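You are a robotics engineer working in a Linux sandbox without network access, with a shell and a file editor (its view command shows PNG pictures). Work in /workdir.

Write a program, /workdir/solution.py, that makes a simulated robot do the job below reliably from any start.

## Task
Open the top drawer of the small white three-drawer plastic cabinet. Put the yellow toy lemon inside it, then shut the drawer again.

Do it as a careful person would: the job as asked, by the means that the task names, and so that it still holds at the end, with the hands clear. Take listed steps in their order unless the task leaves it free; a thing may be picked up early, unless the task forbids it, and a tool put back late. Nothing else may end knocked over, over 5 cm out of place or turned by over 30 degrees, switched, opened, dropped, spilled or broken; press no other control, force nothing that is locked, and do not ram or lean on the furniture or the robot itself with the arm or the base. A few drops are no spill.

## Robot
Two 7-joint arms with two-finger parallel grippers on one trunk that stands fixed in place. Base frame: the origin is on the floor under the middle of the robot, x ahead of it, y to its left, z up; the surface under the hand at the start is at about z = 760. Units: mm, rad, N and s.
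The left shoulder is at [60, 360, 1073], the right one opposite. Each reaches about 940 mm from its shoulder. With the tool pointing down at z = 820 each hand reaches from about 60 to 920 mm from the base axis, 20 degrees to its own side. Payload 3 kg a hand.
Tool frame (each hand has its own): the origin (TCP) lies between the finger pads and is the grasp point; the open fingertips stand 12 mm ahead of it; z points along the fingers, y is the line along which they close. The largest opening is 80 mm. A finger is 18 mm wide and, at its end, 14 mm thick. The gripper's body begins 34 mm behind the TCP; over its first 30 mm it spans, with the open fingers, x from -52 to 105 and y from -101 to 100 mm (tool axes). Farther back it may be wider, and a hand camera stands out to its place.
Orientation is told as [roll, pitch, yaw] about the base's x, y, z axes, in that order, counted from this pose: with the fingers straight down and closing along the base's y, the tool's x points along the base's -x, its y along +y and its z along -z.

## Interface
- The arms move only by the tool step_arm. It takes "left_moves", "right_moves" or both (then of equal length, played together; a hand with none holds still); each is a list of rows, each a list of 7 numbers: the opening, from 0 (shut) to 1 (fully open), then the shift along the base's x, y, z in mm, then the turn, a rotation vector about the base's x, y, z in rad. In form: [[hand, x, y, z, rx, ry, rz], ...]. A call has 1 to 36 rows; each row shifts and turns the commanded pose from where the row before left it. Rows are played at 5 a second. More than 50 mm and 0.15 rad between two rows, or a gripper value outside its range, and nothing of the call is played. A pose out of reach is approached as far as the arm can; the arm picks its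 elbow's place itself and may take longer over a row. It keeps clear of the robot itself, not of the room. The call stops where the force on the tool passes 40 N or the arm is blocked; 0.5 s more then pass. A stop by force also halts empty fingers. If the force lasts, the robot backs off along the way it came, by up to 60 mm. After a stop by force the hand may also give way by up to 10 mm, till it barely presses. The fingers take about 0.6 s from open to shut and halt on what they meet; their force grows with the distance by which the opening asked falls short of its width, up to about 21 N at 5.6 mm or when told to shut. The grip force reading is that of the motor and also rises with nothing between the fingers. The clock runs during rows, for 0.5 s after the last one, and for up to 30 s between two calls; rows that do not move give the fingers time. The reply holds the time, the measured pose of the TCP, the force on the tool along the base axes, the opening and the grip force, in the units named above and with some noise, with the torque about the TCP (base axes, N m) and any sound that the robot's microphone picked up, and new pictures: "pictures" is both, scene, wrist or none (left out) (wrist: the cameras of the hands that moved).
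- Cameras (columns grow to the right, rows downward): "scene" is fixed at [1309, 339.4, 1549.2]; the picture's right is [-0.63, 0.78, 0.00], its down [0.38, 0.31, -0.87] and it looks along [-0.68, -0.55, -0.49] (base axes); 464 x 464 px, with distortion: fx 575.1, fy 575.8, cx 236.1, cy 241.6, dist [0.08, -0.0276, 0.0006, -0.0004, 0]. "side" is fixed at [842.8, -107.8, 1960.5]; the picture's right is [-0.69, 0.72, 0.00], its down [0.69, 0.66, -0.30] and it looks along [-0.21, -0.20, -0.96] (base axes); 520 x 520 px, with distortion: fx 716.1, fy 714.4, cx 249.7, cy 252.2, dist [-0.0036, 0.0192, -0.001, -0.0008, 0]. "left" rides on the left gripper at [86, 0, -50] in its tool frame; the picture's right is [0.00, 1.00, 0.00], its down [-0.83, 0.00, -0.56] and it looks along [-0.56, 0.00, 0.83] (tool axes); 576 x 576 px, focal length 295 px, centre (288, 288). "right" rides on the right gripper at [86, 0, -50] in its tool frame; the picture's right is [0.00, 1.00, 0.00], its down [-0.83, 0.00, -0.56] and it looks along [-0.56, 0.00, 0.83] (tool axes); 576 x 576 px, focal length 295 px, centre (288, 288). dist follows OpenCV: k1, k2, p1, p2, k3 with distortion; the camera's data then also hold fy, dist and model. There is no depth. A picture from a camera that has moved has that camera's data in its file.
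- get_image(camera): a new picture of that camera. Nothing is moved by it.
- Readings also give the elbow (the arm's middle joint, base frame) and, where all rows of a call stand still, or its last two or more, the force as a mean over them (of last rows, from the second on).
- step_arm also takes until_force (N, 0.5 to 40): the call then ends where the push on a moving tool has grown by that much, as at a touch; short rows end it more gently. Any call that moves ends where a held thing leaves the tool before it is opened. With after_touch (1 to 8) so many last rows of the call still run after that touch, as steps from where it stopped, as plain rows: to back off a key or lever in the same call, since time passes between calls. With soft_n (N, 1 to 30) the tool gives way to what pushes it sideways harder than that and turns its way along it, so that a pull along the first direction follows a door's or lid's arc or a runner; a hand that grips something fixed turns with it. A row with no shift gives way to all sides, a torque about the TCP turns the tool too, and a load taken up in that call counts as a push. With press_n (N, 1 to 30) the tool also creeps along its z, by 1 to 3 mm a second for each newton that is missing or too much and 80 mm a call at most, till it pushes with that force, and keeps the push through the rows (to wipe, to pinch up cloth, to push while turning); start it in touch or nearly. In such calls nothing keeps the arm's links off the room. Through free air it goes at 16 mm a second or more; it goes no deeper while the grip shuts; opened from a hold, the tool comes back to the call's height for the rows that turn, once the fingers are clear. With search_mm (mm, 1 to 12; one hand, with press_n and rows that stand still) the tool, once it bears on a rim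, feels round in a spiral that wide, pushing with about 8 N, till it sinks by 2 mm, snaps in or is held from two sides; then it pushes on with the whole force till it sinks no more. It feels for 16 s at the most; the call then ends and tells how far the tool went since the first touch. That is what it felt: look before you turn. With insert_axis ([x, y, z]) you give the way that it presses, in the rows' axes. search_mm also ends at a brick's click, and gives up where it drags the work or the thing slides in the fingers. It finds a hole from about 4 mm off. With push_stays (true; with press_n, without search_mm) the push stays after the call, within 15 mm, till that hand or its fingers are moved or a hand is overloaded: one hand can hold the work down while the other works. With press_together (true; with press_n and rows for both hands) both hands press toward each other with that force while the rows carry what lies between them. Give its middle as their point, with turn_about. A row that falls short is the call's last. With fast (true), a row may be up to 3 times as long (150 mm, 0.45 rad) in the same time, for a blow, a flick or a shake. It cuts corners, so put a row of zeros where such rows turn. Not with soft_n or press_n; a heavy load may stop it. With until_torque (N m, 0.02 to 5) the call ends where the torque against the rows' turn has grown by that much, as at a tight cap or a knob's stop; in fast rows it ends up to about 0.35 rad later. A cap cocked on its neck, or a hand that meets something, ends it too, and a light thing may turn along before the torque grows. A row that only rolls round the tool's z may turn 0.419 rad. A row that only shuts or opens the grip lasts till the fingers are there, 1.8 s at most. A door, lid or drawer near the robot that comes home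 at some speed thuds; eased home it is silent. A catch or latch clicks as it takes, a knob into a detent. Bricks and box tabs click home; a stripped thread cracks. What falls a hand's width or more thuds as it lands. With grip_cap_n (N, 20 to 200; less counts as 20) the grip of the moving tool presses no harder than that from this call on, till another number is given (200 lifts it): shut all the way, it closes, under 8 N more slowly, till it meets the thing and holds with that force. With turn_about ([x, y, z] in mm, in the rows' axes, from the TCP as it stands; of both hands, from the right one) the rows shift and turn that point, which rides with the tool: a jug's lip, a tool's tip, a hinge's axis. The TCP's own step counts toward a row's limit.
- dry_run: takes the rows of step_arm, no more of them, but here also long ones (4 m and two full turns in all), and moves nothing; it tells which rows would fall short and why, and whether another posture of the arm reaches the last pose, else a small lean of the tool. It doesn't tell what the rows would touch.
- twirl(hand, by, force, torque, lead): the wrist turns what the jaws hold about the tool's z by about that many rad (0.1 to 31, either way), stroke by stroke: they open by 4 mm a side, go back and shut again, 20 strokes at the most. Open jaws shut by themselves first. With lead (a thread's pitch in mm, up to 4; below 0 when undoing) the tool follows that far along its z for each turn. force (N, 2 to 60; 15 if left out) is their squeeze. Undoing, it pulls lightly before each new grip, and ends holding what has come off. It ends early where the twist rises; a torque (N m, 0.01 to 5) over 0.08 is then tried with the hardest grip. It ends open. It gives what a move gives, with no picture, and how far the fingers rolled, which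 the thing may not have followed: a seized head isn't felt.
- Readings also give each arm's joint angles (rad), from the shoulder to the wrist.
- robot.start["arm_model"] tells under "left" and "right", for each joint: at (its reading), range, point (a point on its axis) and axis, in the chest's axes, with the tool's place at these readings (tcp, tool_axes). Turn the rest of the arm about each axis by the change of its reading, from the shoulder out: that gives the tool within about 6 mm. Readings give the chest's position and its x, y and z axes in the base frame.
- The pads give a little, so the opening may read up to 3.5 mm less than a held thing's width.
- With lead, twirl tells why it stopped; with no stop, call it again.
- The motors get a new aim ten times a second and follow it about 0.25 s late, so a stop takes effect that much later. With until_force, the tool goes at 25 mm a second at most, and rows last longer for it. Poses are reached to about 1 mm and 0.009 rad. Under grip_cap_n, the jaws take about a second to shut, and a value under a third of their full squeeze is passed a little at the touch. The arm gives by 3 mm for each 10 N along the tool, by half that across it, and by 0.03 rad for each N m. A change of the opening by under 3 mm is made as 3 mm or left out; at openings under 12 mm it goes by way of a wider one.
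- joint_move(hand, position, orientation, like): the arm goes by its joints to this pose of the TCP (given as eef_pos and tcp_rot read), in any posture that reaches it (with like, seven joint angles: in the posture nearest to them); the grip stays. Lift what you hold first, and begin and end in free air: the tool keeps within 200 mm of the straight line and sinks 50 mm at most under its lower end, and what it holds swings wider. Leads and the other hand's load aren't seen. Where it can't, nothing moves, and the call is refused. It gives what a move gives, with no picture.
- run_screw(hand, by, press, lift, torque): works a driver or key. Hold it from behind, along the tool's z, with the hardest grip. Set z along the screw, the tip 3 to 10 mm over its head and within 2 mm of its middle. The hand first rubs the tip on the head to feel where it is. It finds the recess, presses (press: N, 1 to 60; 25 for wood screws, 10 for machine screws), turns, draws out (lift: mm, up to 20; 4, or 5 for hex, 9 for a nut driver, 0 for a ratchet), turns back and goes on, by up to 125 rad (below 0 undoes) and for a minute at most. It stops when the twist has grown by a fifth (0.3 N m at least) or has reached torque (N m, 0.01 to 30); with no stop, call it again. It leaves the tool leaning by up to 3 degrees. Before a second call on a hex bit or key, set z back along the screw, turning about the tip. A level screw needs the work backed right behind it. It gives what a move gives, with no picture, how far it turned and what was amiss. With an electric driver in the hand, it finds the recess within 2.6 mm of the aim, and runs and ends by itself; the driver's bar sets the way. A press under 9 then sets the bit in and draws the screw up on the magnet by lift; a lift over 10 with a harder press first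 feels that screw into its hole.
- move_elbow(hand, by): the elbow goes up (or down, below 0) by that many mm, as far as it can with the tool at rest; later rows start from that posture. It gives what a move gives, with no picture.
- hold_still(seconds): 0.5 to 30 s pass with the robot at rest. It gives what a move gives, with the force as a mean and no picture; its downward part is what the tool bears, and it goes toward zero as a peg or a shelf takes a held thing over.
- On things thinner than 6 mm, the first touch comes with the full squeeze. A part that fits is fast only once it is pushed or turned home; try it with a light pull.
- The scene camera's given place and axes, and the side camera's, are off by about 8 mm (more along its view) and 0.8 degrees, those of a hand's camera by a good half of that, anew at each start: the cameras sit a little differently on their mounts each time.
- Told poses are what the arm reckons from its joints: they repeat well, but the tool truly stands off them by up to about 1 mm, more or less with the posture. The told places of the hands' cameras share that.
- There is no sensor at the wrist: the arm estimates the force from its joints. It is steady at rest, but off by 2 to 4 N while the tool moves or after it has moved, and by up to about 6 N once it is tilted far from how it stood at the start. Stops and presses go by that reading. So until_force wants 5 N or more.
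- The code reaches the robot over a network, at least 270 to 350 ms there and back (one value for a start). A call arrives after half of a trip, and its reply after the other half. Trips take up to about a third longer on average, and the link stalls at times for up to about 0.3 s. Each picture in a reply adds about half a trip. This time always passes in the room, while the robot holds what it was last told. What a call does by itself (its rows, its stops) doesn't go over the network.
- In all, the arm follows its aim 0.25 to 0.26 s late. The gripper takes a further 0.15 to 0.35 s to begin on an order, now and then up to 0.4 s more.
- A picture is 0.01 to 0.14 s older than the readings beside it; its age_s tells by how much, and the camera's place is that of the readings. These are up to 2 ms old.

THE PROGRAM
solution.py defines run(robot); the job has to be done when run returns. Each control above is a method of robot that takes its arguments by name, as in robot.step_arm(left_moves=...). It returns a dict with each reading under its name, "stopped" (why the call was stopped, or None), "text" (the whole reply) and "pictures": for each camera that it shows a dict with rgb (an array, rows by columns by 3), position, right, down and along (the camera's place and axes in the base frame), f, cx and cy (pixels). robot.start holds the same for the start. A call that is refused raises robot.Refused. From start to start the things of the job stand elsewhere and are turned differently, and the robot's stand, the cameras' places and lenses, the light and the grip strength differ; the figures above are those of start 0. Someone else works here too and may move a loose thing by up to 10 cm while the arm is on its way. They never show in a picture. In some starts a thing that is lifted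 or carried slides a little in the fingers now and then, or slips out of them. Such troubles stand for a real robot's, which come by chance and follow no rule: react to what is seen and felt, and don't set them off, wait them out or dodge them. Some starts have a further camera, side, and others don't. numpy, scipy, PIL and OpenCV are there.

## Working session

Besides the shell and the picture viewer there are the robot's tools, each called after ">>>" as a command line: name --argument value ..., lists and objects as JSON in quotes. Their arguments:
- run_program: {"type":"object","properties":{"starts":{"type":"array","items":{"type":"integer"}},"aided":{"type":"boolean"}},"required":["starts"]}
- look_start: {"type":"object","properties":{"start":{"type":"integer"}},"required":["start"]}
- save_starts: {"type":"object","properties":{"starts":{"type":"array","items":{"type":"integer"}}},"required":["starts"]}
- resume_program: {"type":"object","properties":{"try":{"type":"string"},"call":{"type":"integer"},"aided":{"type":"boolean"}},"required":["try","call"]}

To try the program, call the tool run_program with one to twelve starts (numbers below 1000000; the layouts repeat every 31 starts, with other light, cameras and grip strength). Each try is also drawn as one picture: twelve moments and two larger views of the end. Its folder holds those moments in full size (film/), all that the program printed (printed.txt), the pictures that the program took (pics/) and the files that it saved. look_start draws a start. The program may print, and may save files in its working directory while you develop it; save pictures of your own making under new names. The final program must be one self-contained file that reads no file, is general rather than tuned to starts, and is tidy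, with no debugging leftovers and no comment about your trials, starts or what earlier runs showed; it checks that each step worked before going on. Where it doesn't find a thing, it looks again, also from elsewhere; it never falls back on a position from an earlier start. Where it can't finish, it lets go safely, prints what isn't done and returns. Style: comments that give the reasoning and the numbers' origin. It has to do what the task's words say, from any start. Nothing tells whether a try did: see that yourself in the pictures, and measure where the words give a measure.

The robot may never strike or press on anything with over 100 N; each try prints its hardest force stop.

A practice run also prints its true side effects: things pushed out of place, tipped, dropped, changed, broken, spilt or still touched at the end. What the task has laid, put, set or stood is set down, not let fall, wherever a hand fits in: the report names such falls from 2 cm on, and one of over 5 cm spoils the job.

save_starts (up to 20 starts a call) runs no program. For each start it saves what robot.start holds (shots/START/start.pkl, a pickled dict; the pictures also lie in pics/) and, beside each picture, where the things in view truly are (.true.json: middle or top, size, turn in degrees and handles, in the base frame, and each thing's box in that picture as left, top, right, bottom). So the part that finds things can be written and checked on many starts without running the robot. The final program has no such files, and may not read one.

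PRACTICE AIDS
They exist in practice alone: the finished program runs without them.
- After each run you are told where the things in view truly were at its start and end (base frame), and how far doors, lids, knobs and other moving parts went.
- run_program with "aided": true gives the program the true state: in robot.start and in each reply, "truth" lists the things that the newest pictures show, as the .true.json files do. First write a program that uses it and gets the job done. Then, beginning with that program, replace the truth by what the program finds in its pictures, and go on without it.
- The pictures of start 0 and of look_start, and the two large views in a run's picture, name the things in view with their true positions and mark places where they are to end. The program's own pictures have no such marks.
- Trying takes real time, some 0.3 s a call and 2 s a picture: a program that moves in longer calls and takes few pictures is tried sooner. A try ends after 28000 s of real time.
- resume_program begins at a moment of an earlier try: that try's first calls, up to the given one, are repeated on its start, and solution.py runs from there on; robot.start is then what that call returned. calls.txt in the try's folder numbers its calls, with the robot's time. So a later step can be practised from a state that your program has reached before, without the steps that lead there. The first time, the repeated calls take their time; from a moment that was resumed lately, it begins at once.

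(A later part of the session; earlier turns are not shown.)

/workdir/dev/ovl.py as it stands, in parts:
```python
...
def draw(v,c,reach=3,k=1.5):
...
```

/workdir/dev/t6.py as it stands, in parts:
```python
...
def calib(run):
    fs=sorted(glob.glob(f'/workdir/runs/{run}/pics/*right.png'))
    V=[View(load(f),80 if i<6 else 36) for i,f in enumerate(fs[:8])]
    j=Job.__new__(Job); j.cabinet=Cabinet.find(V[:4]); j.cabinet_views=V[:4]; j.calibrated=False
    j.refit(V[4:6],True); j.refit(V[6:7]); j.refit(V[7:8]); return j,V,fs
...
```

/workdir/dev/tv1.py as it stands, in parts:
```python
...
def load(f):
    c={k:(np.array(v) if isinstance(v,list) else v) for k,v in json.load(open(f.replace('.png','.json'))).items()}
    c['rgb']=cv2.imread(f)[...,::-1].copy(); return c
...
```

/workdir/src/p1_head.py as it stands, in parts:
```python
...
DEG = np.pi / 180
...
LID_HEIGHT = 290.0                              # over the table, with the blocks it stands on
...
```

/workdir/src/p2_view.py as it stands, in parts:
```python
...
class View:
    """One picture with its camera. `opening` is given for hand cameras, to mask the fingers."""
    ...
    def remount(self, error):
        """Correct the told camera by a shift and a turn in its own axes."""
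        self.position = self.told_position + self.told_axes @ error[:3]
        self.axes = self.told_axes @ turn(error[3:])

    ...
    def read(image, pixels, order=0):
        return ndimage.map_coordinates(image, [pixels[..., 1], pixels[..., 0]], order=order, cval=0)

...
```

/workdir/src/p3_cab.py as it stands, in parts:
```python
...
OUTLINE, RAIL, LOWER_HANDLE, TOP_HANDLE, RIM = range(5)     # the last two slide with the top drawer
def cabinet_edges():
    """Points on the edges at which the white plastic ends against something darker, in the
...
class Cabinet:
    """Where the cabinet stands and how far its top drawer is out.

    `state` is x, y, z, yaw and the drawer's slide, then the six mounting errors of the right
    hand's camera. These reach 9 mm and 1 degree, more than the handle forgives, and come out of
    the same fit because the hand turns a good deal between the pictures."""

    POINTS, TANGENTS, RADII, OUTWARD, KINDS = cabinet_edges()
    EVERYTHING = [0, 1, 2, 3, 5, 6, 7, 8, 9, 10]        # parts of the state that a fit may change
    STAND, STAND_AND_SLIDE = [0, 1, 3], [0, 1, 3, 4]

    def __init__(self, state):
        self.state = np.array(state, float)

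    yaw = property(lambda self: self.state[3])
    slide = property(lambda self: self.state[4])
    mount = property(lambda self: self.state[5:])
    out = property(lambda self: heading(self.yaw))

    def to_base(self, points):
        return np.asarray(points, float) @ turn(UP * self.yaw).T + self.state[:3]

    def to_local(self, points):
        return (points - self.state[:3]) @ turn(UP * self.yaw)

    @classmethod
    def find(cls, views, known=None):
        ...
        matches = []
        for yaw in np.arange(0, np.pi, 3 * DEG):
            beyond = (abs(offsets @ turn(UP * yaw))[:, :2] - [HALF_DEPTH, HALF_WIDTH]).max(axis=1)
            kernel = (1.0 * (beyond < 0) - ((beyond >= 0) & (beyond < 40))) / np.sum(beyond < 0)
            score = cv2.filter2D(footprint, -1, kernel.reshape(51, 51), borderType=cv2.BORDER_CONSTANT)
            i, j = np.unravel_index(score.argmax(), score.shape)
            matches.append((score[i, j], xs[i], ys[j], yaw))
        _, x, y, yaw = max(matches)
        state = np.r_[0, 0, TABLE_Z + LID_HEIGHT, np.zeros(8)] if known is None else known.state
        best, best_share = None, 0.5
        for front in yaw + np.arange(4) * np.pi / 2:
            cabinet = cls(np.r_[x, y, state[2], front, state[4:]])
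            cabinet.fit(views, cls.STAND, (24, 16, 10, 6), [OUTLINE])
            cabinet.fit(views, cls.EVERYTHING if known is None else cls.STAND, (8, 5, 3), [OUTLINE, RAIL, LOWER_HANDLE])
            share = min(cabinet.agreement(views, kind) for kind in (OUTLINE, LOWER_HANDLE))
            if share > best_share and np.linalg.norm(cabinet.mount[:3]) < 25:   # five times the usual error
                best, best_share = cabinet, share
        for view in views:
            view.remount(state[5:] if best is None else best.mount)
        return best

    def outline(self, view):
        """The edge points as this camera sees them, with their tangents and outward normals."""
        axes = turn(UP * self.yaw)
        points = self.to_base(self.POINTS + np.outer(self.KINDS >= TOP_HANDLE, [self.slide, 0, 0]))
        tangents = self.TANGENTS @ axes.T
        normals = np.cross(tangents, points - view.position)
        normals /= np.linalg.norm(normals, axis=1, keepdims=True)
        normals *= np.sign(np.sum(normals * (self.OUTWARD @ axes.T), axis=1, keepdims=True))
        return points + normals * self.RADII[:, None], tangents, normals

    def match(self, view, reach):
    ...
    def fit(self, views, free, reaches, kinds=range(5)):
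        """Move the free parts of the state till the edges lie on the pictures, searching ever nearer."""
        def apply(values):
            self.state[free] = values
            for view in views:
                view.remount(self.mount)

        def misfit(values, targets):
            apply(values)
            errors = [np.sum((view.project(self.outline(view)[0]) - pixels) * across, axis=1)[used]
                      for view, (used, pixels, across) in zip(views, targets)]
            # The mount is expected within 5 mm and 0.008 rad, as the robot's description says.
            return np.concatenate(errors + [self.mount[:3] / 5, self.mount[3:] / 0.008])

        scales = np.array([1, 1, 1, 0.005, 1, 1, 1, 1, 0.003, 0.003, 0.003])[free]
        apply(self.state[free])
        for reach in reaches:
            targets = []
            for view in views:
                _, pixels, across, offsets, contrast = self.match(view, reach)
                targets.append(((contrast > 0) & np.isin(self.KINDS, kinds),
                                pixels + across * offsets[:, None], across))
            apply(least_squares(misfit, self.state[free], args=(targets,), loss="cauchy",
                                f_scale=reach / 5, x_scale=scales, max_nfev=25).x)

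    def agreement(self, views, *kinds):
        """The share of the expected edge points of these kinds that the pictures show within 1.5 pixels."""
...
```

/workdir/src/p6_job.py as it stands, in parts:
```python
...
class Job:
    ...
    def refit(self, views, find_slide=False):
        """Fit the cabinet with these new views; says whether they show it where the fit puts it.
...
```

```bash
cd /workdir && cat src/p6_job.py
```

```text
# ---------------------------------------------------------------------------------- the job

# High over the table, where nothing stands: one pose that looks at its near part and others that
# look at its far part from different sides.
HOME = make_pose([430, -120, 1250], -15 * DEG)
LOOKOUTS = [make_pose(position, azimuth * DEG, 25 * DEG, azimuth * DEG) for position, azimuth in
            (([600, -190, 1280], -10), ([680, -30, 1260], -40), ([560, -60, 1330], -25), ([620, -120, 1300], 15))]
LEFT_ASIDE = make_pose([400, 400, 1250], -35 * DEG)

HANDLE_OPENING = 36.0       # 14 mm to spare over and under the handle, clear of the next drawer
LEMON_OPENING = 72.0        # 10 mm to spare on each side
RELEASE_OPENING = 63.0      # 6 mm on each side; wider, the fingers need more of the drawer
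HOVER = 130.0               # over the lemon: the fingers are then above all the small things


Route = namedtuple("Route", "cost posture way")


class OutOfReach(Setback):
    """The lemon is seen, but the arm cannot get at it."""


class Job:
    def __init__(self, robot):
        self.robot = robot
        self.left, self.hand = Hand(robot, "left"), Hand(robot, "right")
        self.arm = ArmModel(robot.start)
        self.pole = np.zeros((0, 4))
        self.cabinet = None
        self.cabinet_views = []     # those taken since the cabinet was last touched
        self.calibrated = False     # once it is touched, its height and the camera's mount stay fixed
        self.table_views = []       # the latest looks at the lemon's surroundings
        self.lemon_hint = None      # where the lemon was last seen or lost

    # ---- moving and looking

    @property
    def holds_lemon(self):
        """The pads give, so the 51 mm lemon reads a few mm less; empty fingers shut right up."""
        return self.hand.asked == 0 and 40 < self.hand.opening < 72

    def obstacles(self):
        return np.vstack([self.pole, as_spheres(np.zeros((0, 3)) if self.cabinet is None else self.cabinet.obstacle())])

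    def rehearse(self, posture, way, obstacles, boxes, limit):
        """The risk of taking that posture and then that way, and its length in steps of 25 mm.

        The risk grows steeply for each step nearer than 40 mm to anything; a joint's room counts as
        200 mm a rad. It is infinite if the move can't be made or costs more than `limit`."""
        def risk_at(joints, pose):
            room = min(self.arm.arm_gap(joints, obstacles), hand_gap(pose, boxes, obstacles),
                       200 * self.arm.joint_room(joints))
            return (max(0.0, 40 - room) / 10) ** 3 if room > 2 else np.inf

        joints, poses = self.hand.joints, spread(self.hand.pose, way, 25)
        risk, length = 0.0, len(poses)
        if posture is not None:
            risk = sum(risk_at(between, pose_from_axes(*self.arm.forward(between)[:2]))
                       for between in np.linspace(joints, posture, 5))
            joints, length = posture, length + 8
        for pose in poses:
            before, joints = joints, self.arm.follow(joints, pose)
            # A joint that has to race marks a singular posture, where the real arm may act otherwise.
            if joints is None or abs(joints - before).max() > 0.3 or risk + length > limit:
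                return np.inf, length
            risk += risk_at(joints, pose)
        # The elbow wanders from move to move; it is kept near the top, a little toward the middle.
        return risk + (max(0.0, abs(self.arm.swing(joints) - 8 * DEG) - 12 * DEG) / (4 * DEG)) ** 2, length

    def plan_route(self, goal, then=(), limit=np.inf):
        """The best of a few routes to a pose in free air, or None: straight, rising first or sinking
        last, over the cabinet, or by way of the free middle of the table. If none is easy, they are
        tried with the elbow swung first. `then` are poses to follow, which must be possible too."""
        here, obstacles = self.hand.pose, self.obstacles()
        boxes = hand_boxes(self.hand.opening, self.holds_lemon)
        level = max(here[2], goal[2])
        over = max(level, TABLE_Z + LID_HEIGHT + 90)
        middle = np.r_[HOME[0] + 80, HOME[1], over, (here[3:] + goal[3:]) / 2]
        detours = [[], [raised(here, level), raised(goal, level)], [raised(here, over), raised(goal, over)],
                   [np.r_[middle[:2], here[2:]], np.r_[middle[:2], goal[2:]]],
                   [raised(here, over), middle, raised(goal, over)]]
        ways = [[pose for pose in detour if not (np.allclose(pose, here) or np.allclose(pose, goal))] + [goal]
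                for detour in detours]
        best = None
        for angle in (None, 8 * DEG, 24 * DEG, -8 * DEG):
            posture = None if angle is None else self.arm.swung(self.hand.joints, here, angle)
            if angle is not None and posture is None:
                continue
            for way in ways:
                risk, length = self.rehearse(posture, way + list(then), obstacles, boxes, limit)
                if risk + length < limit:
                    best, limit = Route(risk + length, posture, way), risk + length
                    if risk < 5:
                        return best
        return best

    def take(self, route, step=40):
        if route.posture is not None:
            self.hand.change_posture(route.posture)
        self.hand.move(route.way, step)

    def travel(self, goals):
        """Go to the first of these poses that can be reached; says whether there was one."""
        for goal in goals:
            route = self.plan_route(goal) if stretch(goal) < 700 else None
            if route is not None:
                self.take(route)
                return True
        return False

    def back_off(self):
        """Leave a tight place, straight up or back along the fingers, whichever has more room."""
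        here, obstacles = self.hand.pose, self.obstacles()
        boxes = hand_boxes(self.hand.opening)
        if hand_gap(here, boxes, obstacles) > 30 and hand_height(here, boxes) > 110:
            return
        self.hand.move([max((shifted(here, 100 * UP), backed(here, 100)), key=lambda goal: sum(
            min(20.0, hand_gap(pose, boxes, obstacles)) for pose in spread(here, [goal], 10)))], step=15)

    def look(self):
        view = self.hand.look()
        if self.cabinet is not None:
            view.remount(self.cabinet.mount)
        return view

    # ---- finding the cabinet

    def survey(self):
        """Clear the view, then find the camera stand and the cabinet, and note where the lemon is."""
        views = [View(self.robot.start["pictures"]["right"], self.hand.opening)]
        self.left.move([LEFT_ASIDE])
        left_view = self.left.look()
        # Nothing is known of the room yet: the hand first draws in sideways toward the robot's middle.
        inward = self.hand.pose
        inward[1] = max(inward[1], HOME[1])
        self.hand.move([inward, HOME])
        views.append(self.look())
        self.pole = find_pole(views + [left_view])
        self.find_cabinet(views)
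        self.pole = find_pole(views + [left_view])
        for view in views:
            lemon = find_lemon(view, TABLE_Z)
            if lemon is not None:
                self.lemon_hint = lemon[0]

    def find_cabinet(self, views):
        """Add views from the lookouts till the cabinet is found."""
        for number, pose in enumerate(LOOKOUTS):
            if self.travel([pose]):
                views.append(self.look())
            cabinet = Cabinet.find(views, self.cabinet) if number > 0 else None
            if cabinet is not None:
                self.cabinet, self.cabinet_views = cabinet, list(views)
                return
        raise Setback("the cabinet was not found")

    def refit(self, views, find_slide=False):
        """Fit the cabinet with these new views; says whether they show it where the fit puts it.

        A narrow search comes first, since a wide one can be drawn to the wrong edges."""
        cabinet, before, everything = self.cabinet, self.cabinet.state.copy(), self.cabinet_views + views
        for reaches in ((6, 4), (20, 12, 8, 5)):
            cabinet.fit(everything, Cabinet.STAND if self.calibrated else Cabinet.EVERYTHING, reaches, [OUTLINE])
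            if find_slide:
                cabinet.find_slide(views)
            cabinet.fit(everything, Cabinet.STAND_AND_SLIDE if self.calibrated else Cabinet.EVERYTHING, (5, 3, 3))
            if (cabinet.agreement(views, OUTLINE, RIM) > 0.6
                    and (not find_slide or cabinet.agreement(views, TOP_HANDLE) > 0.5)):
                self.cabinet_views = everything
                return True
            cabinet.state = before.copy()
        return False

    def inspect(self):
        """Measure the cabinet and the drawer's slide from two sides above its front; returns the views."""
        for attempt in range(3):
            if attempt:
                self.find_cabinet([])
            cabinet, views = self.cabinet, []
            # With the drawer out, the camera aims inside it and stands farther off.
            target = cabinet.to_base([HANDLE_U + 0.65 * cabinet.slide, 0, HANDLE_Z])
            for angle in (15, 45):
                if self.travel(viewpoint(target, cabinet.yaw + np.pi + (angle + aside + 7 * attempt) * DEG,
                                         slant * DEG, 270 + 0.25 * cabinet.slide)
                               for aside in (0, 10, 20) for slant in (40, 48)):
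                    views.append(self.look())
            if views and self.refit(views, find_slide=True):
                return views
        raise Setback("the cabinet and its top handle could not be measured")

    # ---- the drawer

    def handle_pose(self, slide):
        """Level fingers, one over and one under the handle. The TCP is 3 mm inside the handle's
        tip, which leaves the fingertips 3 mm short of the lid. The hand comes in up to 15 degrees
        from the shoulder's side, to save reach."""
        position = self.cabinet.to_base([HANDLE_U - 3 + slide, 0, HANDLE_Z])
        inward = self.cabinet.yaw + np.pi
        aslant = (bearing(position - SHOULDER) - inward + np.pi) % (2 * np.pi) - np.pi
        toward = inward + np.clip(aslant, -15 * DEG, 15 * DEG)
        return make_pose(position, toward + np.pi / 2, np.pi / 2, toward)

    def pinch_and_slide(self, goal):
        cabinet, hand = self.cabinet, self.hand
        hand.set_opening(HANDLE_OPENING)
        route = self.plan_route(self.handle_pose(cabinet.slide + 90), [self.handle_pose(cabinet.slide + 50)])
        if route is None:
            raise Setback("there is no clear way to the handle")
        self.take(route)
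        for distance in (35, 0):
            if not self.refit([self.look()]):
                raise Setback("the cabinet is not where it was measured")
            hand.move_exactly(self.handle_pose(cabinet.slide + distance))
        self.cabinet_views, self.calibrated = [], True
        hand.set_opening(0)
        if not 3 < hand.opening < 11:
            raise Setback(f"the fingers shut to {hand.opening:.0f} mm, not on the 8 mm handle")
        # Eased at both ends and at most 40 mm/s. Shutting goes 2 mm past home, which the arm's
        # give and the pads take up.
        end = shifted(hand.pose, cabinet.out * (goal - cabinet.slide - (2 if goal == 0 else 0)))
        try:
            hand.move([end], step=8)
        finally:
            cabinet.state[4] = np.clip(cabinet.to_local(hand.pose[:3])[0] - HANDLE_U + 3, 0, 210)
        hand.set_opening(HANDLE_OPENING)
        hand.move([shifted(hand.pose, 60 * cabinet.out)], step=15)

    def slide_drawer(self, goal):
        """Bring the top drawer to that slide and see that it is there."""
        for _ in range(4):
            try:
                self.pinch_and_slide(goal)
            except Setback as setback:
                print(f"Moving the drawer: {setback}.")
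                self.hand.set_opening(HANDLE_OPENING)
                self.back_off()
            self.inspect()
            print(f"The top drawer is {self.cabinet.slide:.1f} mm out.")
            # The slide is measured to about 1 mm. Open, it only has to leave room for the hand.
            if abs(self.cabinet.slide - goal) < (2.5 if goal == 0 else 12):
                return
        raise Setback("the drawer did not go where it should")

    # ---- the lemon

    def lemon_hints(self):
        """Places worth a look: the last known one, what the other cameras see, then the whole table."""
        if self.lemon_hint is not None:
            yield self.lemon_hint
        for name in self.robot.start["pictures"]:
            if name != "right":
                picture = self.robot.get_image(camera=name)["pictures"][name]
                lemon = find_lemon(View(picture, self.left.opening if name == "left" else None), TABLE_Z)
                if lemon is not None:
                    yield lemon[0]
        yield self.cabinet.to_base([DRAWER_FRONT + 100, 0, -LID_HEIGHT])    # under the open drawer
        for x, y in ((550, -200), (700, -420), (350, -100), (550, 150), (850, 150)):
            yield np.array([x, y, TABLE_Z])

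    def search_lemon(self):
        """The lemon on the table, seen at rest from two sides by the right hand's camera."""
        for hint in self.lemon_hints():
            self.table_views, last = [], None
            for angle in (-15, 25, -35, 5):
                azimuth = bearing(hint - SHOULDER)
                # What lies near the cabinet may be under the drawer and shows only from low down.
                hidden = abs(self.cabinet.to_local(hint)[:2] - [250, 0]).max() < 170
                if not self.travel(viewpoint(hint, azimuth + (angle + aside) * DEG, slant * DEG, distance)
                                   for slant, distance in (((55, 400), (62, 480)) if hidden else ((25, 380), (35, 450)))
                                   for aside in (0, -25, 25, -50)):
                    continue
                self.table_views.append(self.look())
                lemon = find_lemon(self.table_views[-1], TABLE_Z)
                if lemon is None:
                    if last is None and len(self.table_views) > 1:
                        break
                    continue
                if last is not None and np.linalg.norm(lemon[0] - last[0]) < 12:
                    return lemon
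                last = lemon
                self.lemon_hint = hint = lemon[0]
        raise Setback("the lemon was not found on the table")

    def plan_grasp(self, centre, yaw):
        """A grip across the lemon's waist and the way to the pose over it. Upright and square to
        the lemon is best; the hand turns or leans only to keep off the things round it."""
        obstacles, boxes = self.obstacles(), hand_boxes(LEMON_OPENING)
        clutter = as_spheres(find_clutter(self.table_views, centre, 170))
        options = []
        for side, askew in grid((0, np.pi), np.array([0, -12, 12, -24, 24]) * DEG):
            for lean, toward in [(0, 0), *grid(np.array([10, 20, 30, 42]) * DEG, np.arange(12) * 30 * DEG)]:
                grasp = backed(make_pose(centre, yaw + side + askew, lean, yaw + askew + toward), GRIP_ABOVE_CENTRE)
                if hand_height(grasp, boxes) < 6 or hand_gap(grasp, boxes, obstacles) < 10 or stretch(grasp) > 710:
                    continue
                gap = min(hand_gap(backed(grasp, height), boxes, clutter) for height in (0, 20))
                tilt = abs(tool_axes(grasp)[2, 1])      # of the line between the pads
                cost = 0.8 * max(0.0, 14 - gap) ** 2 + 40 * lean + 100 * tilt + 400 * askew ** 2
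                # A first guess at the room for wrist and forearm decides which are rehearsed first.
                wrist = backed(grasp, 207)[:3]
                limb = np.vstack([np.linspace(backed(grasp, 130)[:3], wrist, 3), np.linspace(wrist, SHOULDER, 8)])
                room = min(60.0, sphere_gap(limb, 55, obstacles), hand_gap(grasp, boxes, obstacles))
                options.append((cost + (60 - room) ** 2 / 25, cost, grasp))
        best, least = None, np.inf
        for number, (_, cost, grasp) in enumerate(sorted(options, key=lambda option: option[0])[:40]):
            if best is not None and number >= 8:
                break
            route = self.plan_route(backed(grasp, HOVER), [grasp], least - cost)
            if route is not None:
                best, least = (grasp, route), cost + route.cost
        if best is None:
            raise OutOfReach("there is no clear way to the lemon")
        return best

    def pick_lemon(self):
        hand = self.hand
        hand.set_opening(LEMON_OPENING)
        centre, yaw = self.search_lemon()
        grasp, route = self.plan_grasp(centre, yaw)
        self.take(route)
        # Someone may move it meanwhile, so it is measured again on the way down; at 55 mm the
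        # fingertips are still 20 mm over it.
        for height in (55, 0):
            lemon = find_lemon(self.look(), TABLE_Z)
            if lemon is not None:
                self.lemon_hint = lemon[0]
            if lemon is None or np.linalg.norm(lemon[0] - centre) > 12 or abs(np.sin(lemon[1] - yaw)) > 0.4:
                raise Setback("the lemon is no longer where it was")
            # Readings are up to 6 N off in motion, so a touch is taken as 10 N.
            hand.move([backed(shifted(grasp, lemon[0] - centre), height)], step=15, until_force=10)
        hand.set_opening(0)
        if not self.holds_lemon:
            raise Setback(f"the fingers shut to {hand.opening:.0f} mm, not on the lemon")
        hand.move([backed(hand.pose, HOVER)], step=15)

    @staticmethod
    def resting_pose(spot, yaw, lean, toward, held):
        """The hand's pose at which the held lemon just touches a surface at that spot."""
        pose = make_pose(spot, yaw, lean, toward)
        return shifted(pose, UP * LEMON_RADIUS - tool_axes(pose) @ held)

    def plan_placing(self, held):
        """Where and how to set the lemon into the drawer, and the way to the pose over that.

        With the lemon on the drawer's floor the hand's body is about level with the rim, and the
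        drawer is at the end of the arm's reach. So spot, yaw and lean are searched for the pose
        that leaves the least gap under the lemon while the hand keeps 3.5 mm from the drawer."""
        cabinet, boxes = self.cabinet, hand_boxes(RELEASE_OPENING)
        lid_edge = cabinet.to_base(grid([HALF_DEPTH], span(-HALF_WIDTH, HALF_WIDTH, 5), (-14, -7, 0)))
        walls = as_spheres(np.vstack([cabinet.drawer_points(5, [RIM_Z, RIM_Z - 25]), lid_edge]))
        options = []
        # 53 mm from a wall's outside leave the lemon 8 mm of room whichever way it points.
        for back, v, lean in grid(span(53, 113, 12), span(-66, 66, 11), np.array([0, 2.5, 5, 8, 12]) * DEG):
            spot = cabinet.to_base([DRAWER_FRONT + cabinet.slide - back, v, FLOOR_Z])
            if stretch(make_pose(spot + 35 * UP, 0.0, lean, bearing(spot - SHOULDER))) > 710:
                continue
            for yaw in cabinet.yaw + np.arange(24) * 15 * DEG:
                setting = (spot, yaw, lean, bearing(spot - SHOULDER))
                pose, gap = self.resting_pose(*setting, held), 1.0      # under the lemon, so as not to press
                while gap < 17 and (room := hand_gap(shifted(pose, UP * gap), boxes, walls)) < 3.5:
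                    gap += 4 - room
                if gap < 17:
                    # The fingers and the lemon, far from the arm's stiff parts, want some room too.
                    finger_room = min(10.0, hand_gap(pose, boxes[3:], walls))
                    options.append((gap + 0.5 * abs(pose[5] - 1) + 0.2 * abs(pose[5] - self.hand.pose[5])
                                    + max(0, stretch(pose) - 695) / 10 - 0.3 * finger_room, gap, setting))
        for _, gap, setting in sorted(options, key=lambda option: option[0])[:30]:
            pose = shifted(self.resting_pose(*setting, held), UP * gap)
            route = self.plan_route(self.over(pose, RIM_Z - FLOOR_Z + 35), [self.over(pose, 45)])
            if route is not None:
                return setting, gap, route
        raise Setback("there is no clear way into the drawer")

    @staticmethod
    def over(pose, height):
        """A pose higher up, leaning outward by 1 degree for each 10 mm to make up for the reach."""
        return pose + np.r_[height * UP, height * 0.1 * DEG * heading(bearing(pose[:3] - SHOULDER))[:2], 0.0]

    def carry(self, route):
        try:
            self.take(route, step=25)
        finally:
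            self.lemon_hint = np.r_[self.hand.pose[:2], TABLE_Z]    # where it falls if it slips out
        if not self.holds_lemon:
            raise Setback("the lemon has slipped out")

    def place_lemon(self):
        hand = self.hand
        held = held_lemon(self.look(), hand.pose)
        setting, gap, route = self.plan_placing(held)
        self.carry(route)
        # It may have slid in the fingers: then the hand stops that much higher. It goes down by
        # position, since even a light press on the open drawer would tip the cabinet.
        pose = shifted(self.resting_pose(*setting, held), UP * gap)
        pose = raised(pose, self.resting_pose(*setting, held_lemon(self.look(), hand.pose))[2] + 1)
        self.cabinet_views = []
        hand.move_exactly(self.over(pose, 45))
        hand.move([pose], step=8)
        hand.set_opening(RELEASE_OPENING)
        hand.move([route.way[-1]], step=15)

    def lemon_in_drawer(self):
        views = self.inspect()
        for view in views:
            lemon = find_lemon(view, self.cabinet.state[2] + FLOOR_Z)
            if lemon is not None:
                u, v, _ = self.cabinet.to_local(lemon[0])
                if 0 < u < DRAWER_FRONT + self.cabinet.slide and abs(v) < DRAWER_HALF_WIDTH:
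                    return True
        return False

    def put_on_table(self):
        """Set the held lemon down on the barest spot in easy reach before the shoulder."""
        hand = self.hand
        self.travel([HOME])
        middle = np.r_[HOME[0] + 80, HOME[1] - 80, TABLE_Z]
        things = np.vstack([self.obstacles(), as_spheres(find_clutter([self.look()], middle, 260))])
        boxes, held = hand_boxes(LEMON_OPENING, True), held_lemon(self.look(), hand.pose)
        poses = [self.resting_pose(middle + offset, 0.0, 0.0, 0.0, held)
                 for offset in grid((0, -50, 50, -100), (0, 50, -50, 100, -100), [1])]
        for pose in sorted(poses, key=lambda pose: -hand_gap(pose, boxes, things)):
            route = self.plan_route(backed(pose, HOVER), [pose])
            if route is not None:
                self.carry(route)
                pose = self.resting_pose(np.r_[pose[:2], TABLE_Z + 1], 0.0, 0.0, 0.0, held_lemon(self.look(), hand.pose))
                hand.move([pose], step=12)
                hand.set_opening(LEMON_OPENING)
                hand.move([route.way[-1]], step=15)
                return
        raise Setback("there is no free spot for the lemon")

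    def fetch_from_under_drawer(self):
        """The open drawer is in the way: shut it, lay the lemon in the open, and pull it out again."""
        self.slide_drawer(0)
        try:
            self.pick_lemon()
            self.put_on_table()
        except OutOfReach:
            raise
        except Setback as setback:
            print(f"Moving the lemon into the open: {setback}.")
            self.let_go()
        self.slide_drawer(PULL)

    def stow_lemon(self):
        for _ in range(8):
            try:
                if not self.holds_lemon:
                    self.pick_lemon()
                self.place_lemon()
            except OutOfReach as setback:
                print(f"Fetching the lemon: {setback}.")
                self.fetch_from_under_drawer()
                continue
            except Setback as setback:
                print(f"Fetching the lemon: {setback}.")
                self.hand.set_opening(self.hand.asked)      # takes new readings
                if not self.holds_lemon:
                    self.hand.set_opening(RELEASE_OPENING if self.over_drawer() else LEMON_OPENING)
                self.back_off()
            if not self.holds_lemon and self.over_drawer() and self.lemon_in_drawer():
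                print("The lemon lies in the drawer.")
                return
        raise Setback("the lemon is not in the drawer after eight attempts")

    def over_drawer(self):
        """Whether a lemon that leaves the hand here could end in the drawer."""
        u, v, z = self.cabinet.to_local(self.hand.pose[:3])
        return z > FLOOR_Z and u < DRAWER_FRONT + self.cabinet.slide + 60 and abs(v) < DRAWER_HALF_WIDTH + 60

    # ---- the end

    def let_go(self):
        """Free the hand without dropping or dragging anything."""
        if self.holds_lemon:
            self.back_off()
            self.put_on_table()
        elif self.hand.asked == 0:
            self.hand.set_opening(HANDLE_OPENING)
        self.back_off()


def run(robot):
    job = Job(robot)
    steps = [("find the cabinet", lambda: (job.survey(), job.inspect())),
             ("open the top drawer", lambda: job.slide_drawer(PULL)),
             ("put the lemon into it", job.stow_lemon),
             ("shut the drawer", lambda: job.slide_drawer(0))]
    for number, (_, step) in enumerate(steps):
        try:
            step()
        except (Setback, robot.Refused) as reason:
            print(f"Giving up: {reason}. Not done: {', '.join(name for name, _ in steps[number:])}.")
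            break
    else:
        print("Done: the lemon is in the top drawer and the drawer is shut.")
    try:
        job.let_go()
        job.travel([HOME])
    except (Setback, robot.Refused) as reason:
        print(f"The hand could not be drawn back: {reason}.")
```

```bash
cd /workdir && cat dev/build.sh dev/dbg.py dev/tv1.py dev/t6.py dev/ovl.py; ls runs runs/010_start18 runs/010_start18/pics; cat runs/010_start18/printed.txt
```

```text
#!/bin/bash
cd /workdir; cat src/p[1-6]*.py "$@" > solution.py; python3 -c "import solution"


# ======== development hooks
import time as _t
np.set_printoptions(precision=1,suppress=True,linewidth=220)
_last={}
def _truth(name):
    for t in _last.get('truth',[]):
        if t['name']==name: return t
def _wrap(cls,name,after):
    f=getattr(cls,name)
    def g(self,*a,**k):
        t=_t.process_time(); r=f(self,*a,**k); after(self,r,_t.process_time()-t,a); return r
    setattr(cls,name,g)
def _cab(j,r,t,a):
    c=j.cabinet; V=a[0]
    print('  fit',c.state[:3],'%.2f'%(c.yaw/DEG),'s%.1f'%c.slide,[round(100*c.agreement(V,k)) for k in range(5)],r)
_wrap(Job,'refit',_cab)
_wrap(Job,'survey',lambda j,r,t,a:print('  survey',j.cabinet.state[:3],'pole',j.pole[:1,:2],'lemon',j.lemon_hint,'%.1fs'%t))
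_wrap(Job,'plan_grasp',lambda j,r,t,a:print('  grasp',r[0][:3],r[0][3:]/DEG,len(r[1].way),round(r[1].cost),'%.1fs'%t))
_wrap(Job,'plan_placing',lambda j,r,t,a:print('  place',j.cabinet.to_local(r[0][0]),np.array(r[0][1:])/DEG,'gap %.1f'%r[1],len(r[2].way),round(r[2].cost),'%.1fs'%t))
_wrap(Hand,'set_opening',lambda h,r,t,a:print('  t%.0f grip'%h.reply['time_s'],a[0],h.opening,h.pose[:3],h.reading('contact_force')))
_hl=held_lemon
def held_lemon(v,p):
    r=_hl(v,p); print('  held',r); return r
_fl=find_lemon
def find_lemon(v,g):
    r=_fl(v,g); print(' L','-' if r is None else '%.1f,%.1f,%.0f,%.0f'%(*r[0],r[1]/DEG%180),end=';'); return r
_wrap(Hand,'change_posture',lambda h,r,t,a:print('  t%.0f posture'%h.reply['time_s'],np.round(100*a[0]),'err',np.round(100*(h.joints-a[0]))))
import sys,json,glob,pickle,time; sys.path.insert(0,'/workdir/dev')
import numpy as np,cv2
np.set_printoptions(precision=2,suppress=True,linewidth=200)
exec(''.join(open(f).read() for f in sorted(glob.glob('/workdir/src/p[1-6]*.py'))))
def load(f):
    c={k:(np.array(v) if isinstance(v,list) else v) for k,v in json.load(open(f.replace('.png','.json'))).items()}
    c['rgb']=cv2.imread(f)[...,::-1].copy(); return c
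DY={1:100,2:100,4:100,7:50,9:50,10:50,11:50,22:0}
if __name__=='__main__':
  for s,dy in DY.items():
    fs=sorted(glob.glob(f'/workdir/runs/006_start{s}/pics/*right.png'))
    V=[View(load(f),80 if i<7 else 36) for i,f in enumerate(fs)]
    t=time.time(); st=Cabinet.find_stand(V[:3]); t1=time.time()-t
    T=np.r_[1054,-386+dy,1050,132*DEG]
    print(s,st[:2]-T[:2],'%.1f'%(st[2]/DEG),'%.1fs'%t1)
    c=Cabinet(np.r_[st[:2],TABLE_Z+LID_HEIGHT,st[2],np.zeros(7)])
    def rep(tag,V): print('   ',tag,c.state[:3]-T[:3],'%.2f'%(c.yaw/DEG),'%.1f'%c.slide,c.mount[:3],c.mount[3:]/DEG,np.array([c.agreement(V,k) for k in range(4)]),'%.1fs'%(time.time()-t))
    c.fit(V[:3],c.STAND,(16,10,6),[OUTLINE]); c.fit(V[:3],c.EVERYTHING,(6,4,3)); rep('survey',V[:3])
    c.fit(V[:5],c.EVERYTHING,(14,10,6),[OUTLINE]);c.fit(V[:5],c.EVERYTHING,(6,4,3)); rep('B',V[3:5])
    c.fit(V[:5]+V[6:7],c.EVERYTHING,(10,6,4,3)); rep('D',V[6:7])
    c.fit(V[:5]+V[6:],c.EVERYTHING,(6,4,3)); rep('E',V[7:])
    c.find_slide(V[3:5]); a=c.slide; c.fit(V[3:5],c.STAND_AND_SLIDE,(4,3,3)); rep('slide %.0f'%a,V[3:5])
from tv1 import *
sn,co=np.sin(CAMERA_TILT),np.cos(CAMERA_TILT); TT=np.array([[0,1,0],[-co,0,-sn],[-sn,0,co]])
def posev(v): R=v.told_axes@TT; return pose_from_axes(v.told_position-R@CAMERA_AT,R)
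def calib(run):
    fs=sorted(glob.glob(f'/workdir/runs/{run}/pics/*right.png'))
    V=[View(load(f),80 if i<6 else 36) for i,f in enumerate(fs[:8])]
    j=Job.__new__(Job); j.cabinet=Cabinet.find(V[:4]); j.cabinet_views=V[:4]; j.calibrated=False
    j.refit(V[4:6],True); j.refit(V[6:7]); j.refit(V[7:8]); return j,V,fs
if __name__=='__main__':
  j,V,fs=calib('009_start0'); c=j.cabinet; print(c.state)
  for n in ('057','060'):
    v=View(load(f'/workdir/runs/009_start0/pics/{n}_right.png'),50); v.remount(c.mount)
    print(posev(v),held_lemon(v,posev(v)))
from tv1 import *
def draw(v,c,reach=3,k=1.5):
    v.remount(c.mount)
    im=cv2.resize(v.colour[...,::-1].astype(np.uint8),None,fx=k,fy=k,interpolation=cv2.INTER_CUBIC).copy()
    im[cv2.resize(v.usable,im.shape[:2])==0]//=2
    e,px,ac,off,con=c.match(v,reach)
    for p,a,o,x,g in zip(px,ac,off,e,con):
        if x: cv2.circle(im,tuple(np.round((p+.5)*k-.5).astype(int)),2,(0,0,255),-1)
        if g: cv2.circle(im,tuple(np.round((p+a*o+.5)*k-.5).astype(int)),1,(0,200,0),-1)
    return im
if __name__=='__main__':
    fs=sorted(glob.glob('/workdir/runs/008_start0/pics/*right.png'))
    V=[View(load(f),80 if i<6 else 36) for i,f in enumerate(fs)]
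    c=Cabinet.find(V[:4],np.zeros(6)); print(c.state)
    c.fit(V[:6],c.EVERYTHING,(20,12,8,5),[OUTLINE]); c.fit(V[:8],c.EVERYTHING,(8,5,3)); print(c.state)
    ims=[draw(v,c) for v in V[4:6]]
    c.state[4]=198
    ims+=[draw(v,c) for v in V[8:10]]
    cv2.imwrite('/workdir/v/a.png',np.vstack([np.hstack(ims[:2]),np.hstack(ims[2:])]))
runs:
003_start0
004_start0
005_start0
006_start1
006_start10
006_start11
006_start2
006_start22
006_start4
006_start7
006_start9
007_start0
007_start18
007_start29
007_start5
007_start8
008_start0
009_start0
010_start18
010_start29
010_start4

runs/010_start18:
calls.txt
film
film.png
pics
printed.txt
solution.py

runs/010_start18/pics:
000_left.json
000_left.png
000_right.json
000_right.png
000_scene.json
000_scene.png
000_side.json
000_side.png
002_left.json
002_left.png
005_right.json
005_right.png
007_right.json
007_right.png
011_right.json
011_right.png
014_right.json
014_right.png
016_right.json
016_right.png
022_right.json
022_right.png
024_right.json
024_right.png
037_right.json
037_right.png
039_right.json
039_right.png
042_right.json
042_right.png
044_right.json
044_right.png
047_right.json
047_right.png
049_right.json
049_right.png
052_right.json
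052_right.png
054_right.json
054_right.png
057_right.json
057_right.png
059_right.json
059_right.png
  t15 posture [ 91. -23. -48. 188. -38. 112.  70.] err [-5.  1.  5. -0.  1. -0. -1.]
 L 500.4,-196.5,786,82; L 500.5,-196.5,786,83; L -; L -;  survey [1051.5 -335.  1049.6] pole [[ 430. -500.]] lemon [ 500.5 -196.5  785.5] 2.7s
  fit [1052.5 -335.6 1054.4] 131.99 s2.0 [92, 97, 57, 67, 0] True
  t31 grip 36.0 36.6 [ 829.6 -196.1 1206.4] [ 2.  -0.6  0.4]
  fit [1052.3 -335.2 1050.4] 131.93 s2.0 [95, 100, 60, 0, 0] True
  fit [1052.4 -335.1 1050.5] 131.95 s2.0 [100, 100, 40, 0, 0] True
  t50 grip 0 6.4 [ 932.9 -201.5 1023.8] [ 5.  -0.5  2.7]
  t62 grip 36.0 35.4 [ 801.9  -54.8 1023.1] [ 4.7 -1.6  2.7]
  fit [1052.4 -335.1 1050.5] 131.95 s197.8 [90, 76, 60, 50, 74] False
  fit [1050.6 -333.6 1050.5] 131.86 s197.8 [92, 62, 42, 23, 75] False
  fit [1051.4 -334.1 1050.5] 131.96 s197.8 [92, 61, 75, 30, 59] False
Giving up: the cabinet and its top handle could not be measured. Not done: open the top drawer, put the lemon into it, shut the drawer.
```

```bash
cd /workdir && cat > dev/t7.py <<'E'
from t6 import *
from ovl import draw
j,V,fs=calib('010_start18'); c=j.cabinet; print(c.state)
ims=[draw(v,c) for v in V[4:6]]
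c.state[4]=196
W=[View(load(f),36) for f in fs[8:10]]
ims+=[draw(v,c) for v in W]
cv2.imwrite('/workdir/v/a.png',np.vstack([np.hstack(ims[:2]),np.hstack(ims[2:])]))
E
cd dev && python3 t7.py
```

```text
[1052.41 -335.14 1050.48    2.3     2.      2.99    4.98   -4.74   -0.01   -0.     -0.  ]
```

View /workdir/v/a.png

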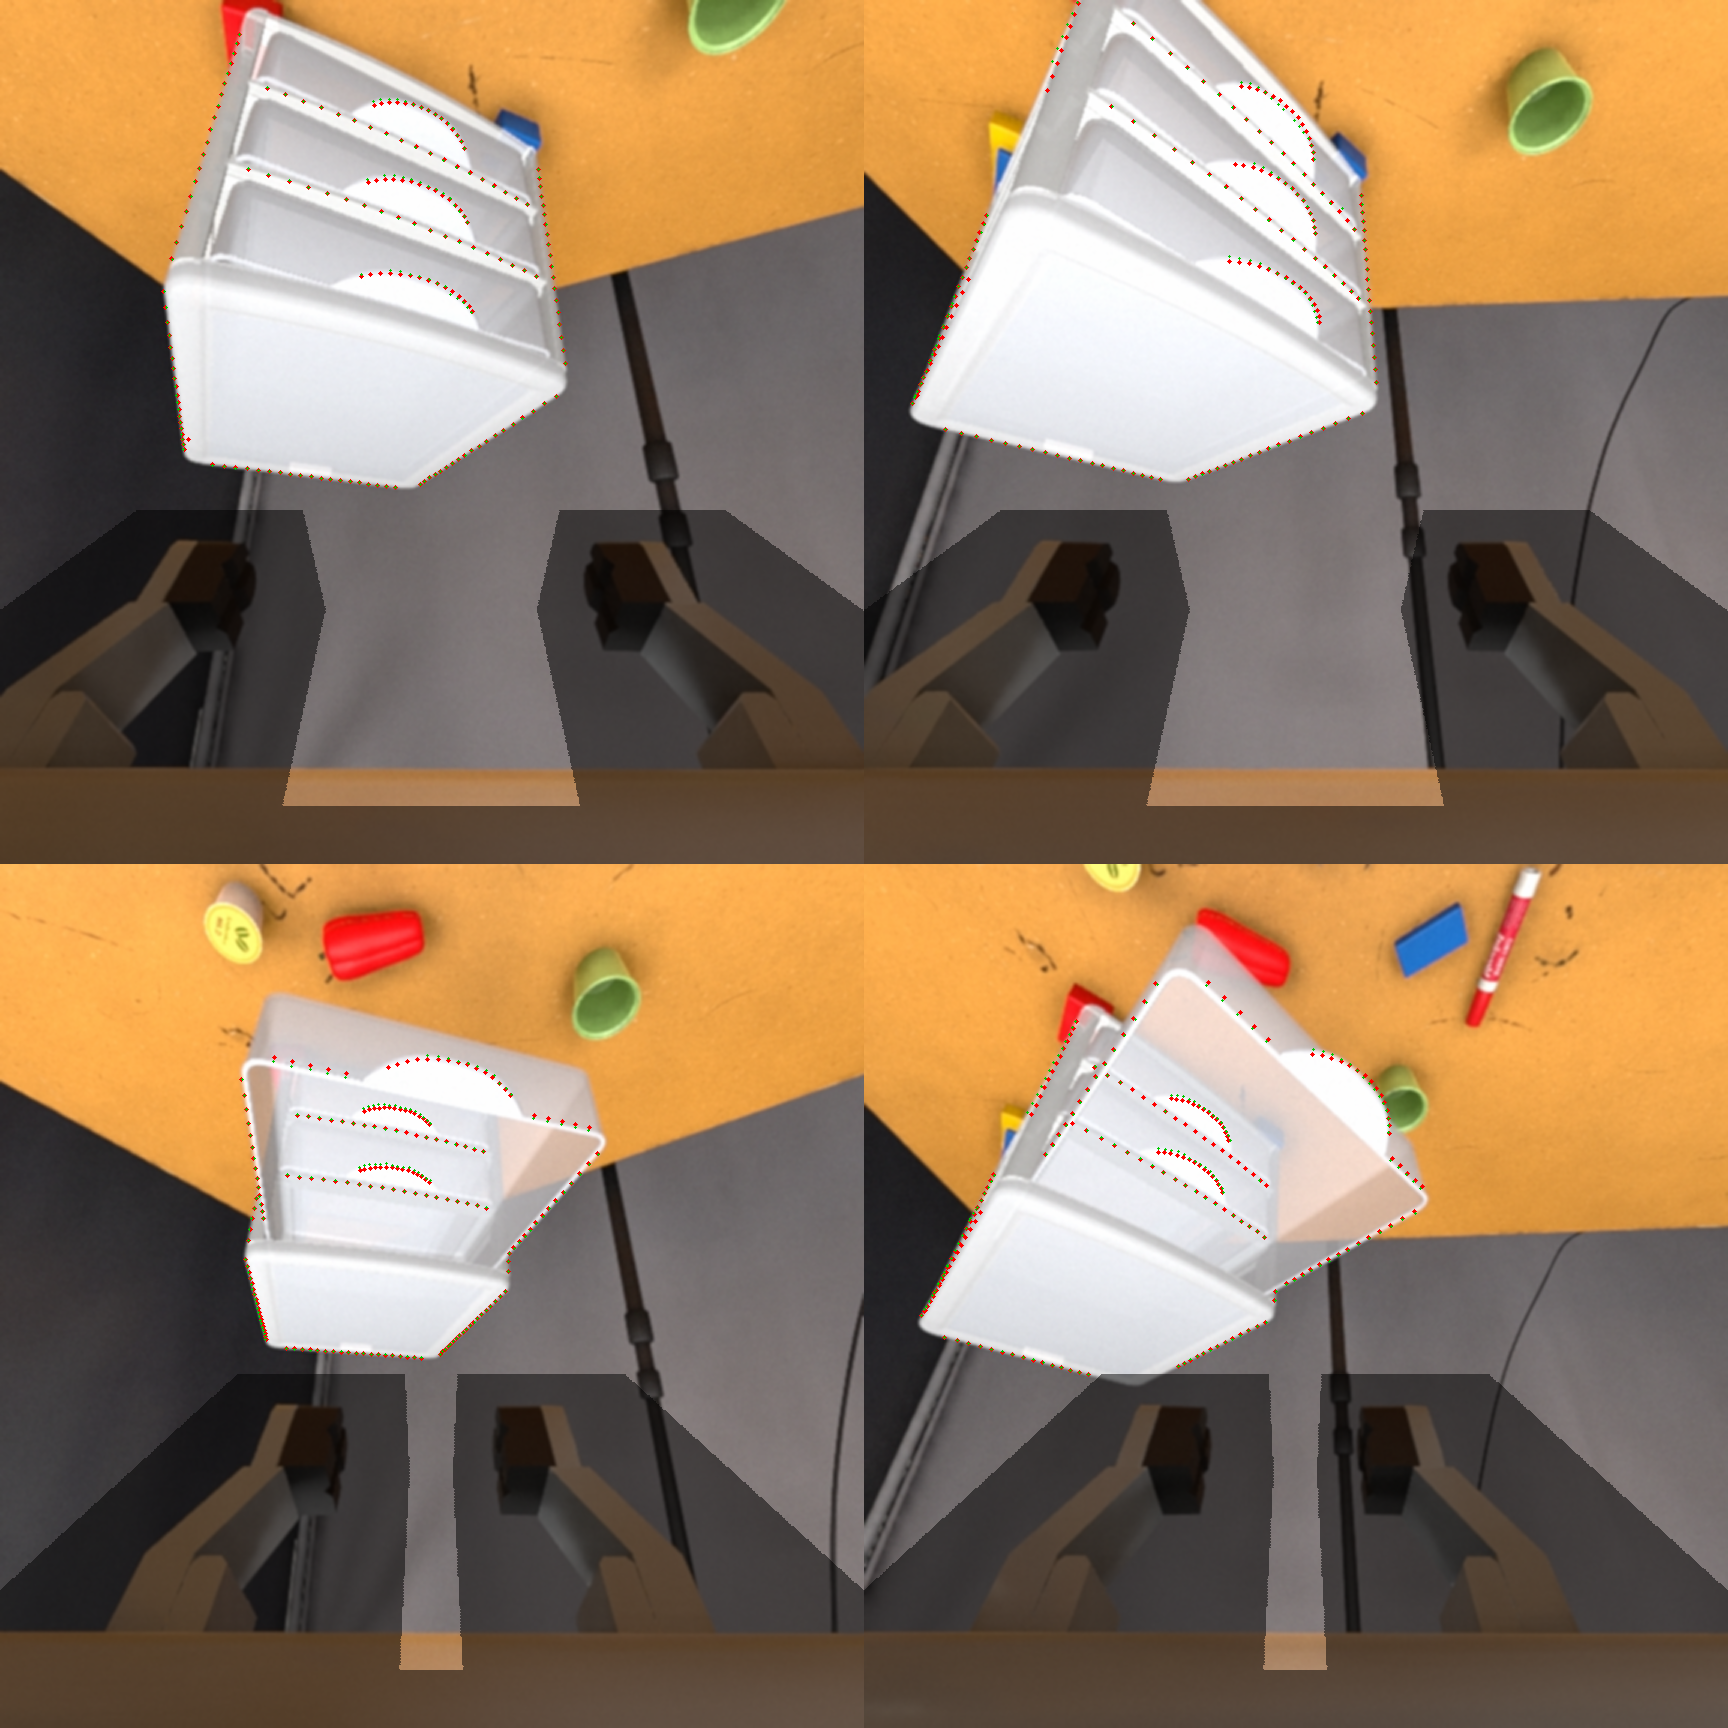

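```bash
cd /workdir && python3 - <<'E'
import re
p='src/p3_cab.py'; s=open(p).read()
s=s.replace('''    `state` is x, y, z, yaw and the drawer's slide, then the six mounting errors of the right
    hand's camera. These reach 9 mm and 1 degree, more than the handle forgives, and come out of
    the same fit because the hand turns a good deal between the pictures."""

    POINTS, TANGENTS, RADII, OUTWARD, KINDS = cabinet_edges()
    EVERYTHING = [0, 1, 2, 3, 5, 6, 7, 8, 9, 10]        # parts of the state that a fit may change
    STAND, STAND_AND_SLIDE = [0, 1, 3], [0, 1, 3, 4]
''','''    `state` is x, y, z, yaw, the drawer's slide, the glare, and the six mounting errors of the right
    hand's camera. These reach 9 mm and 1 degree, more than the handle forgives, and come out of
    the same fit because the hand turns a good deal between the pictures. The glare is by how many
    pixels the handles look too large where they are overexposed; the two lower ones tell it."""

    POINTS, TANGENTS, RADII, OUTWARD, KINDS = cabinet_edges()
    STAND, STAND_AND_SLIDE, EVERYTHING = [0, 1, 3], [0, 1, 3, 4, 5], list(range(12))    # what a fit may change
''')
s=s.replace('''    mount = property(lambda self: self.state[5:])
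''','''    glare = property(lambda self: self.state[5])
    mount = property(lambda self: self.state[6:])
''')
s=s.replace("TABLE_Z + LID_HEIGHT, np.zeros(8)]","TABLE_Z + LID_HEIGHT, np.zeros(9)]")
s=s.replace("view.remount(state[5:] if best","view.remount(state[6:] if best")
s=s.replace('''        return points + normals * self.RADII[:, None], tangents, normals
''','''        pixel = np.linalg.norm(points - view.position, axis=1) / view.focal[0]
        radii = self.RADII + self.glare * pixel * np.isin(self.KINDS, (LOWER_HANDLE, TOP_HANDLE))
        return points + normals * radii[:, None], tangents, normals
''')
s=s.replace("errors + [self.mount[:3] / 5, self.mount[3:] / 0.008])","errors + [self.mount[:3] / 5, self.mount[3:] / 0.008, [self.glare]])")
s=s.replace("[1, 1, 1, 0.005, 1, 1, 1, 1, 0.003","[1, 1, 1, 0.005, 1, 1, 1, 1, 1, 0.003")
open(p,'w').write(s)
p='src/p6_job.py'; s=open(p).read()
s=s.replace("cabinet.agreement(views, TOP_HANDLE) > 0.5","cabinet.agreement(views, TOP_HANDLE, RIM) > 0.5")
open(p,'w').write(s)
E
cat > dev/t8.py <<'E'
from t6 import *
import sys
from multiprocessing import Pool
def one(run):
    out=[]
    j,V,fs=calib(run); c=j.cabinet
    def rep(tag,W,r=None): out.append(f"  {tag} {c.state[:3]} {c.yaw/DEG:.2f} s{c.slide:.1f} g{c.glare:.2f} {[round(100*c.agreement(W,k)) for k in range(5)]} {r}")
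    rep('shut',V[4:6]); out.append(f'     mount {c.mount[:3]} {c.mount[3:]/DEG}')
    j.calibrated=True; j.cabinet_views=[]; c.state[4]=198
    W=[View(load(f),36) for f in fs[8:10]]
    rep('open',W,j.refit(W,True))
    if len(fs)>16 and run not in('010_start18','008_start0'):
        W=[View(load(f),36) for f in fs[-2:]]; j.cabinet_views=[]; c.state[4]=0
        rep('end ',W,j.refit(W,True))
    return run+'\n'+'\n'.join(out)
if __name__=='__main__':
    with Pool(4) as p:
        for t in p.map(one,sys.argv[1:]): print(t)
E
cd dev && nproc && python3 t8.py 009_start0 010_start4 010_start29 010_start18
```

```text
2
009_start0
  shut [1052.21 -385.64 1049.66] 131.85 s114.0 g0.04 [94, 100, 68, 0, 9] None
     mount [-10.62   2.36   1.64] [-0.3   0.16 -0.5 ]
  open [1052.19 -385.21 1049.66] 131.72 s195.8 g-0.04 [89, 100, 100, 73, 100] True
  end  [1052.41 -385.39 1049.66] 131.72 s195.8 g-0.08 [88, 83, 78, 73, 100] True
010_start4
  shut [1051.85 -288.85 1044.3 ] 132.01 s-1.1 g0.13 [28, 100, 70, 47, 0] None
     mount [-1.44 -3.78  1.87] [-0.03  0.04 -0.01]
  open [1051.2  -288.29 1044.3 ] 131.74 s195.1 g-0.09 [89, 100, 98, 80, 100] True
  end  [1050.69 -287.78 1044.3 ] 132.01 s-2.0 g0.28 [91, 100, 67, 93, 0] True
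010_start29
  shut [1054.1  -335.71 1050.9 ] 131.95 s-140225961.2 g0.32 [92, 100, 63, 0, 0] None
     mount [-2.81 -1.51  2.12] [-0.16 -0.45  0.09]
  open [1054.26 -336.   1050.9 ] 131.78 s196.6 g0.19 [91, 89, 100, 70, 100] True
  end  [1054.44 -336.1  1050.9 ] 132.00 s0.2 g0.24 [93, 99, 68, 87, 0] True
010_start18
  shut [1052.5  -335.27 1050.39] 131.97 s-7035617.3 g0.47 [89, 97, 62, 0, 0] None
     mount [ 3.18  4.95 -4.6 ] [-0.4  -0.13 -0.06]
  open [1052.07 -335.28 1050.39] 131.73 s193.6 g1.18 [91, 76, 100, 47, 100] True
```

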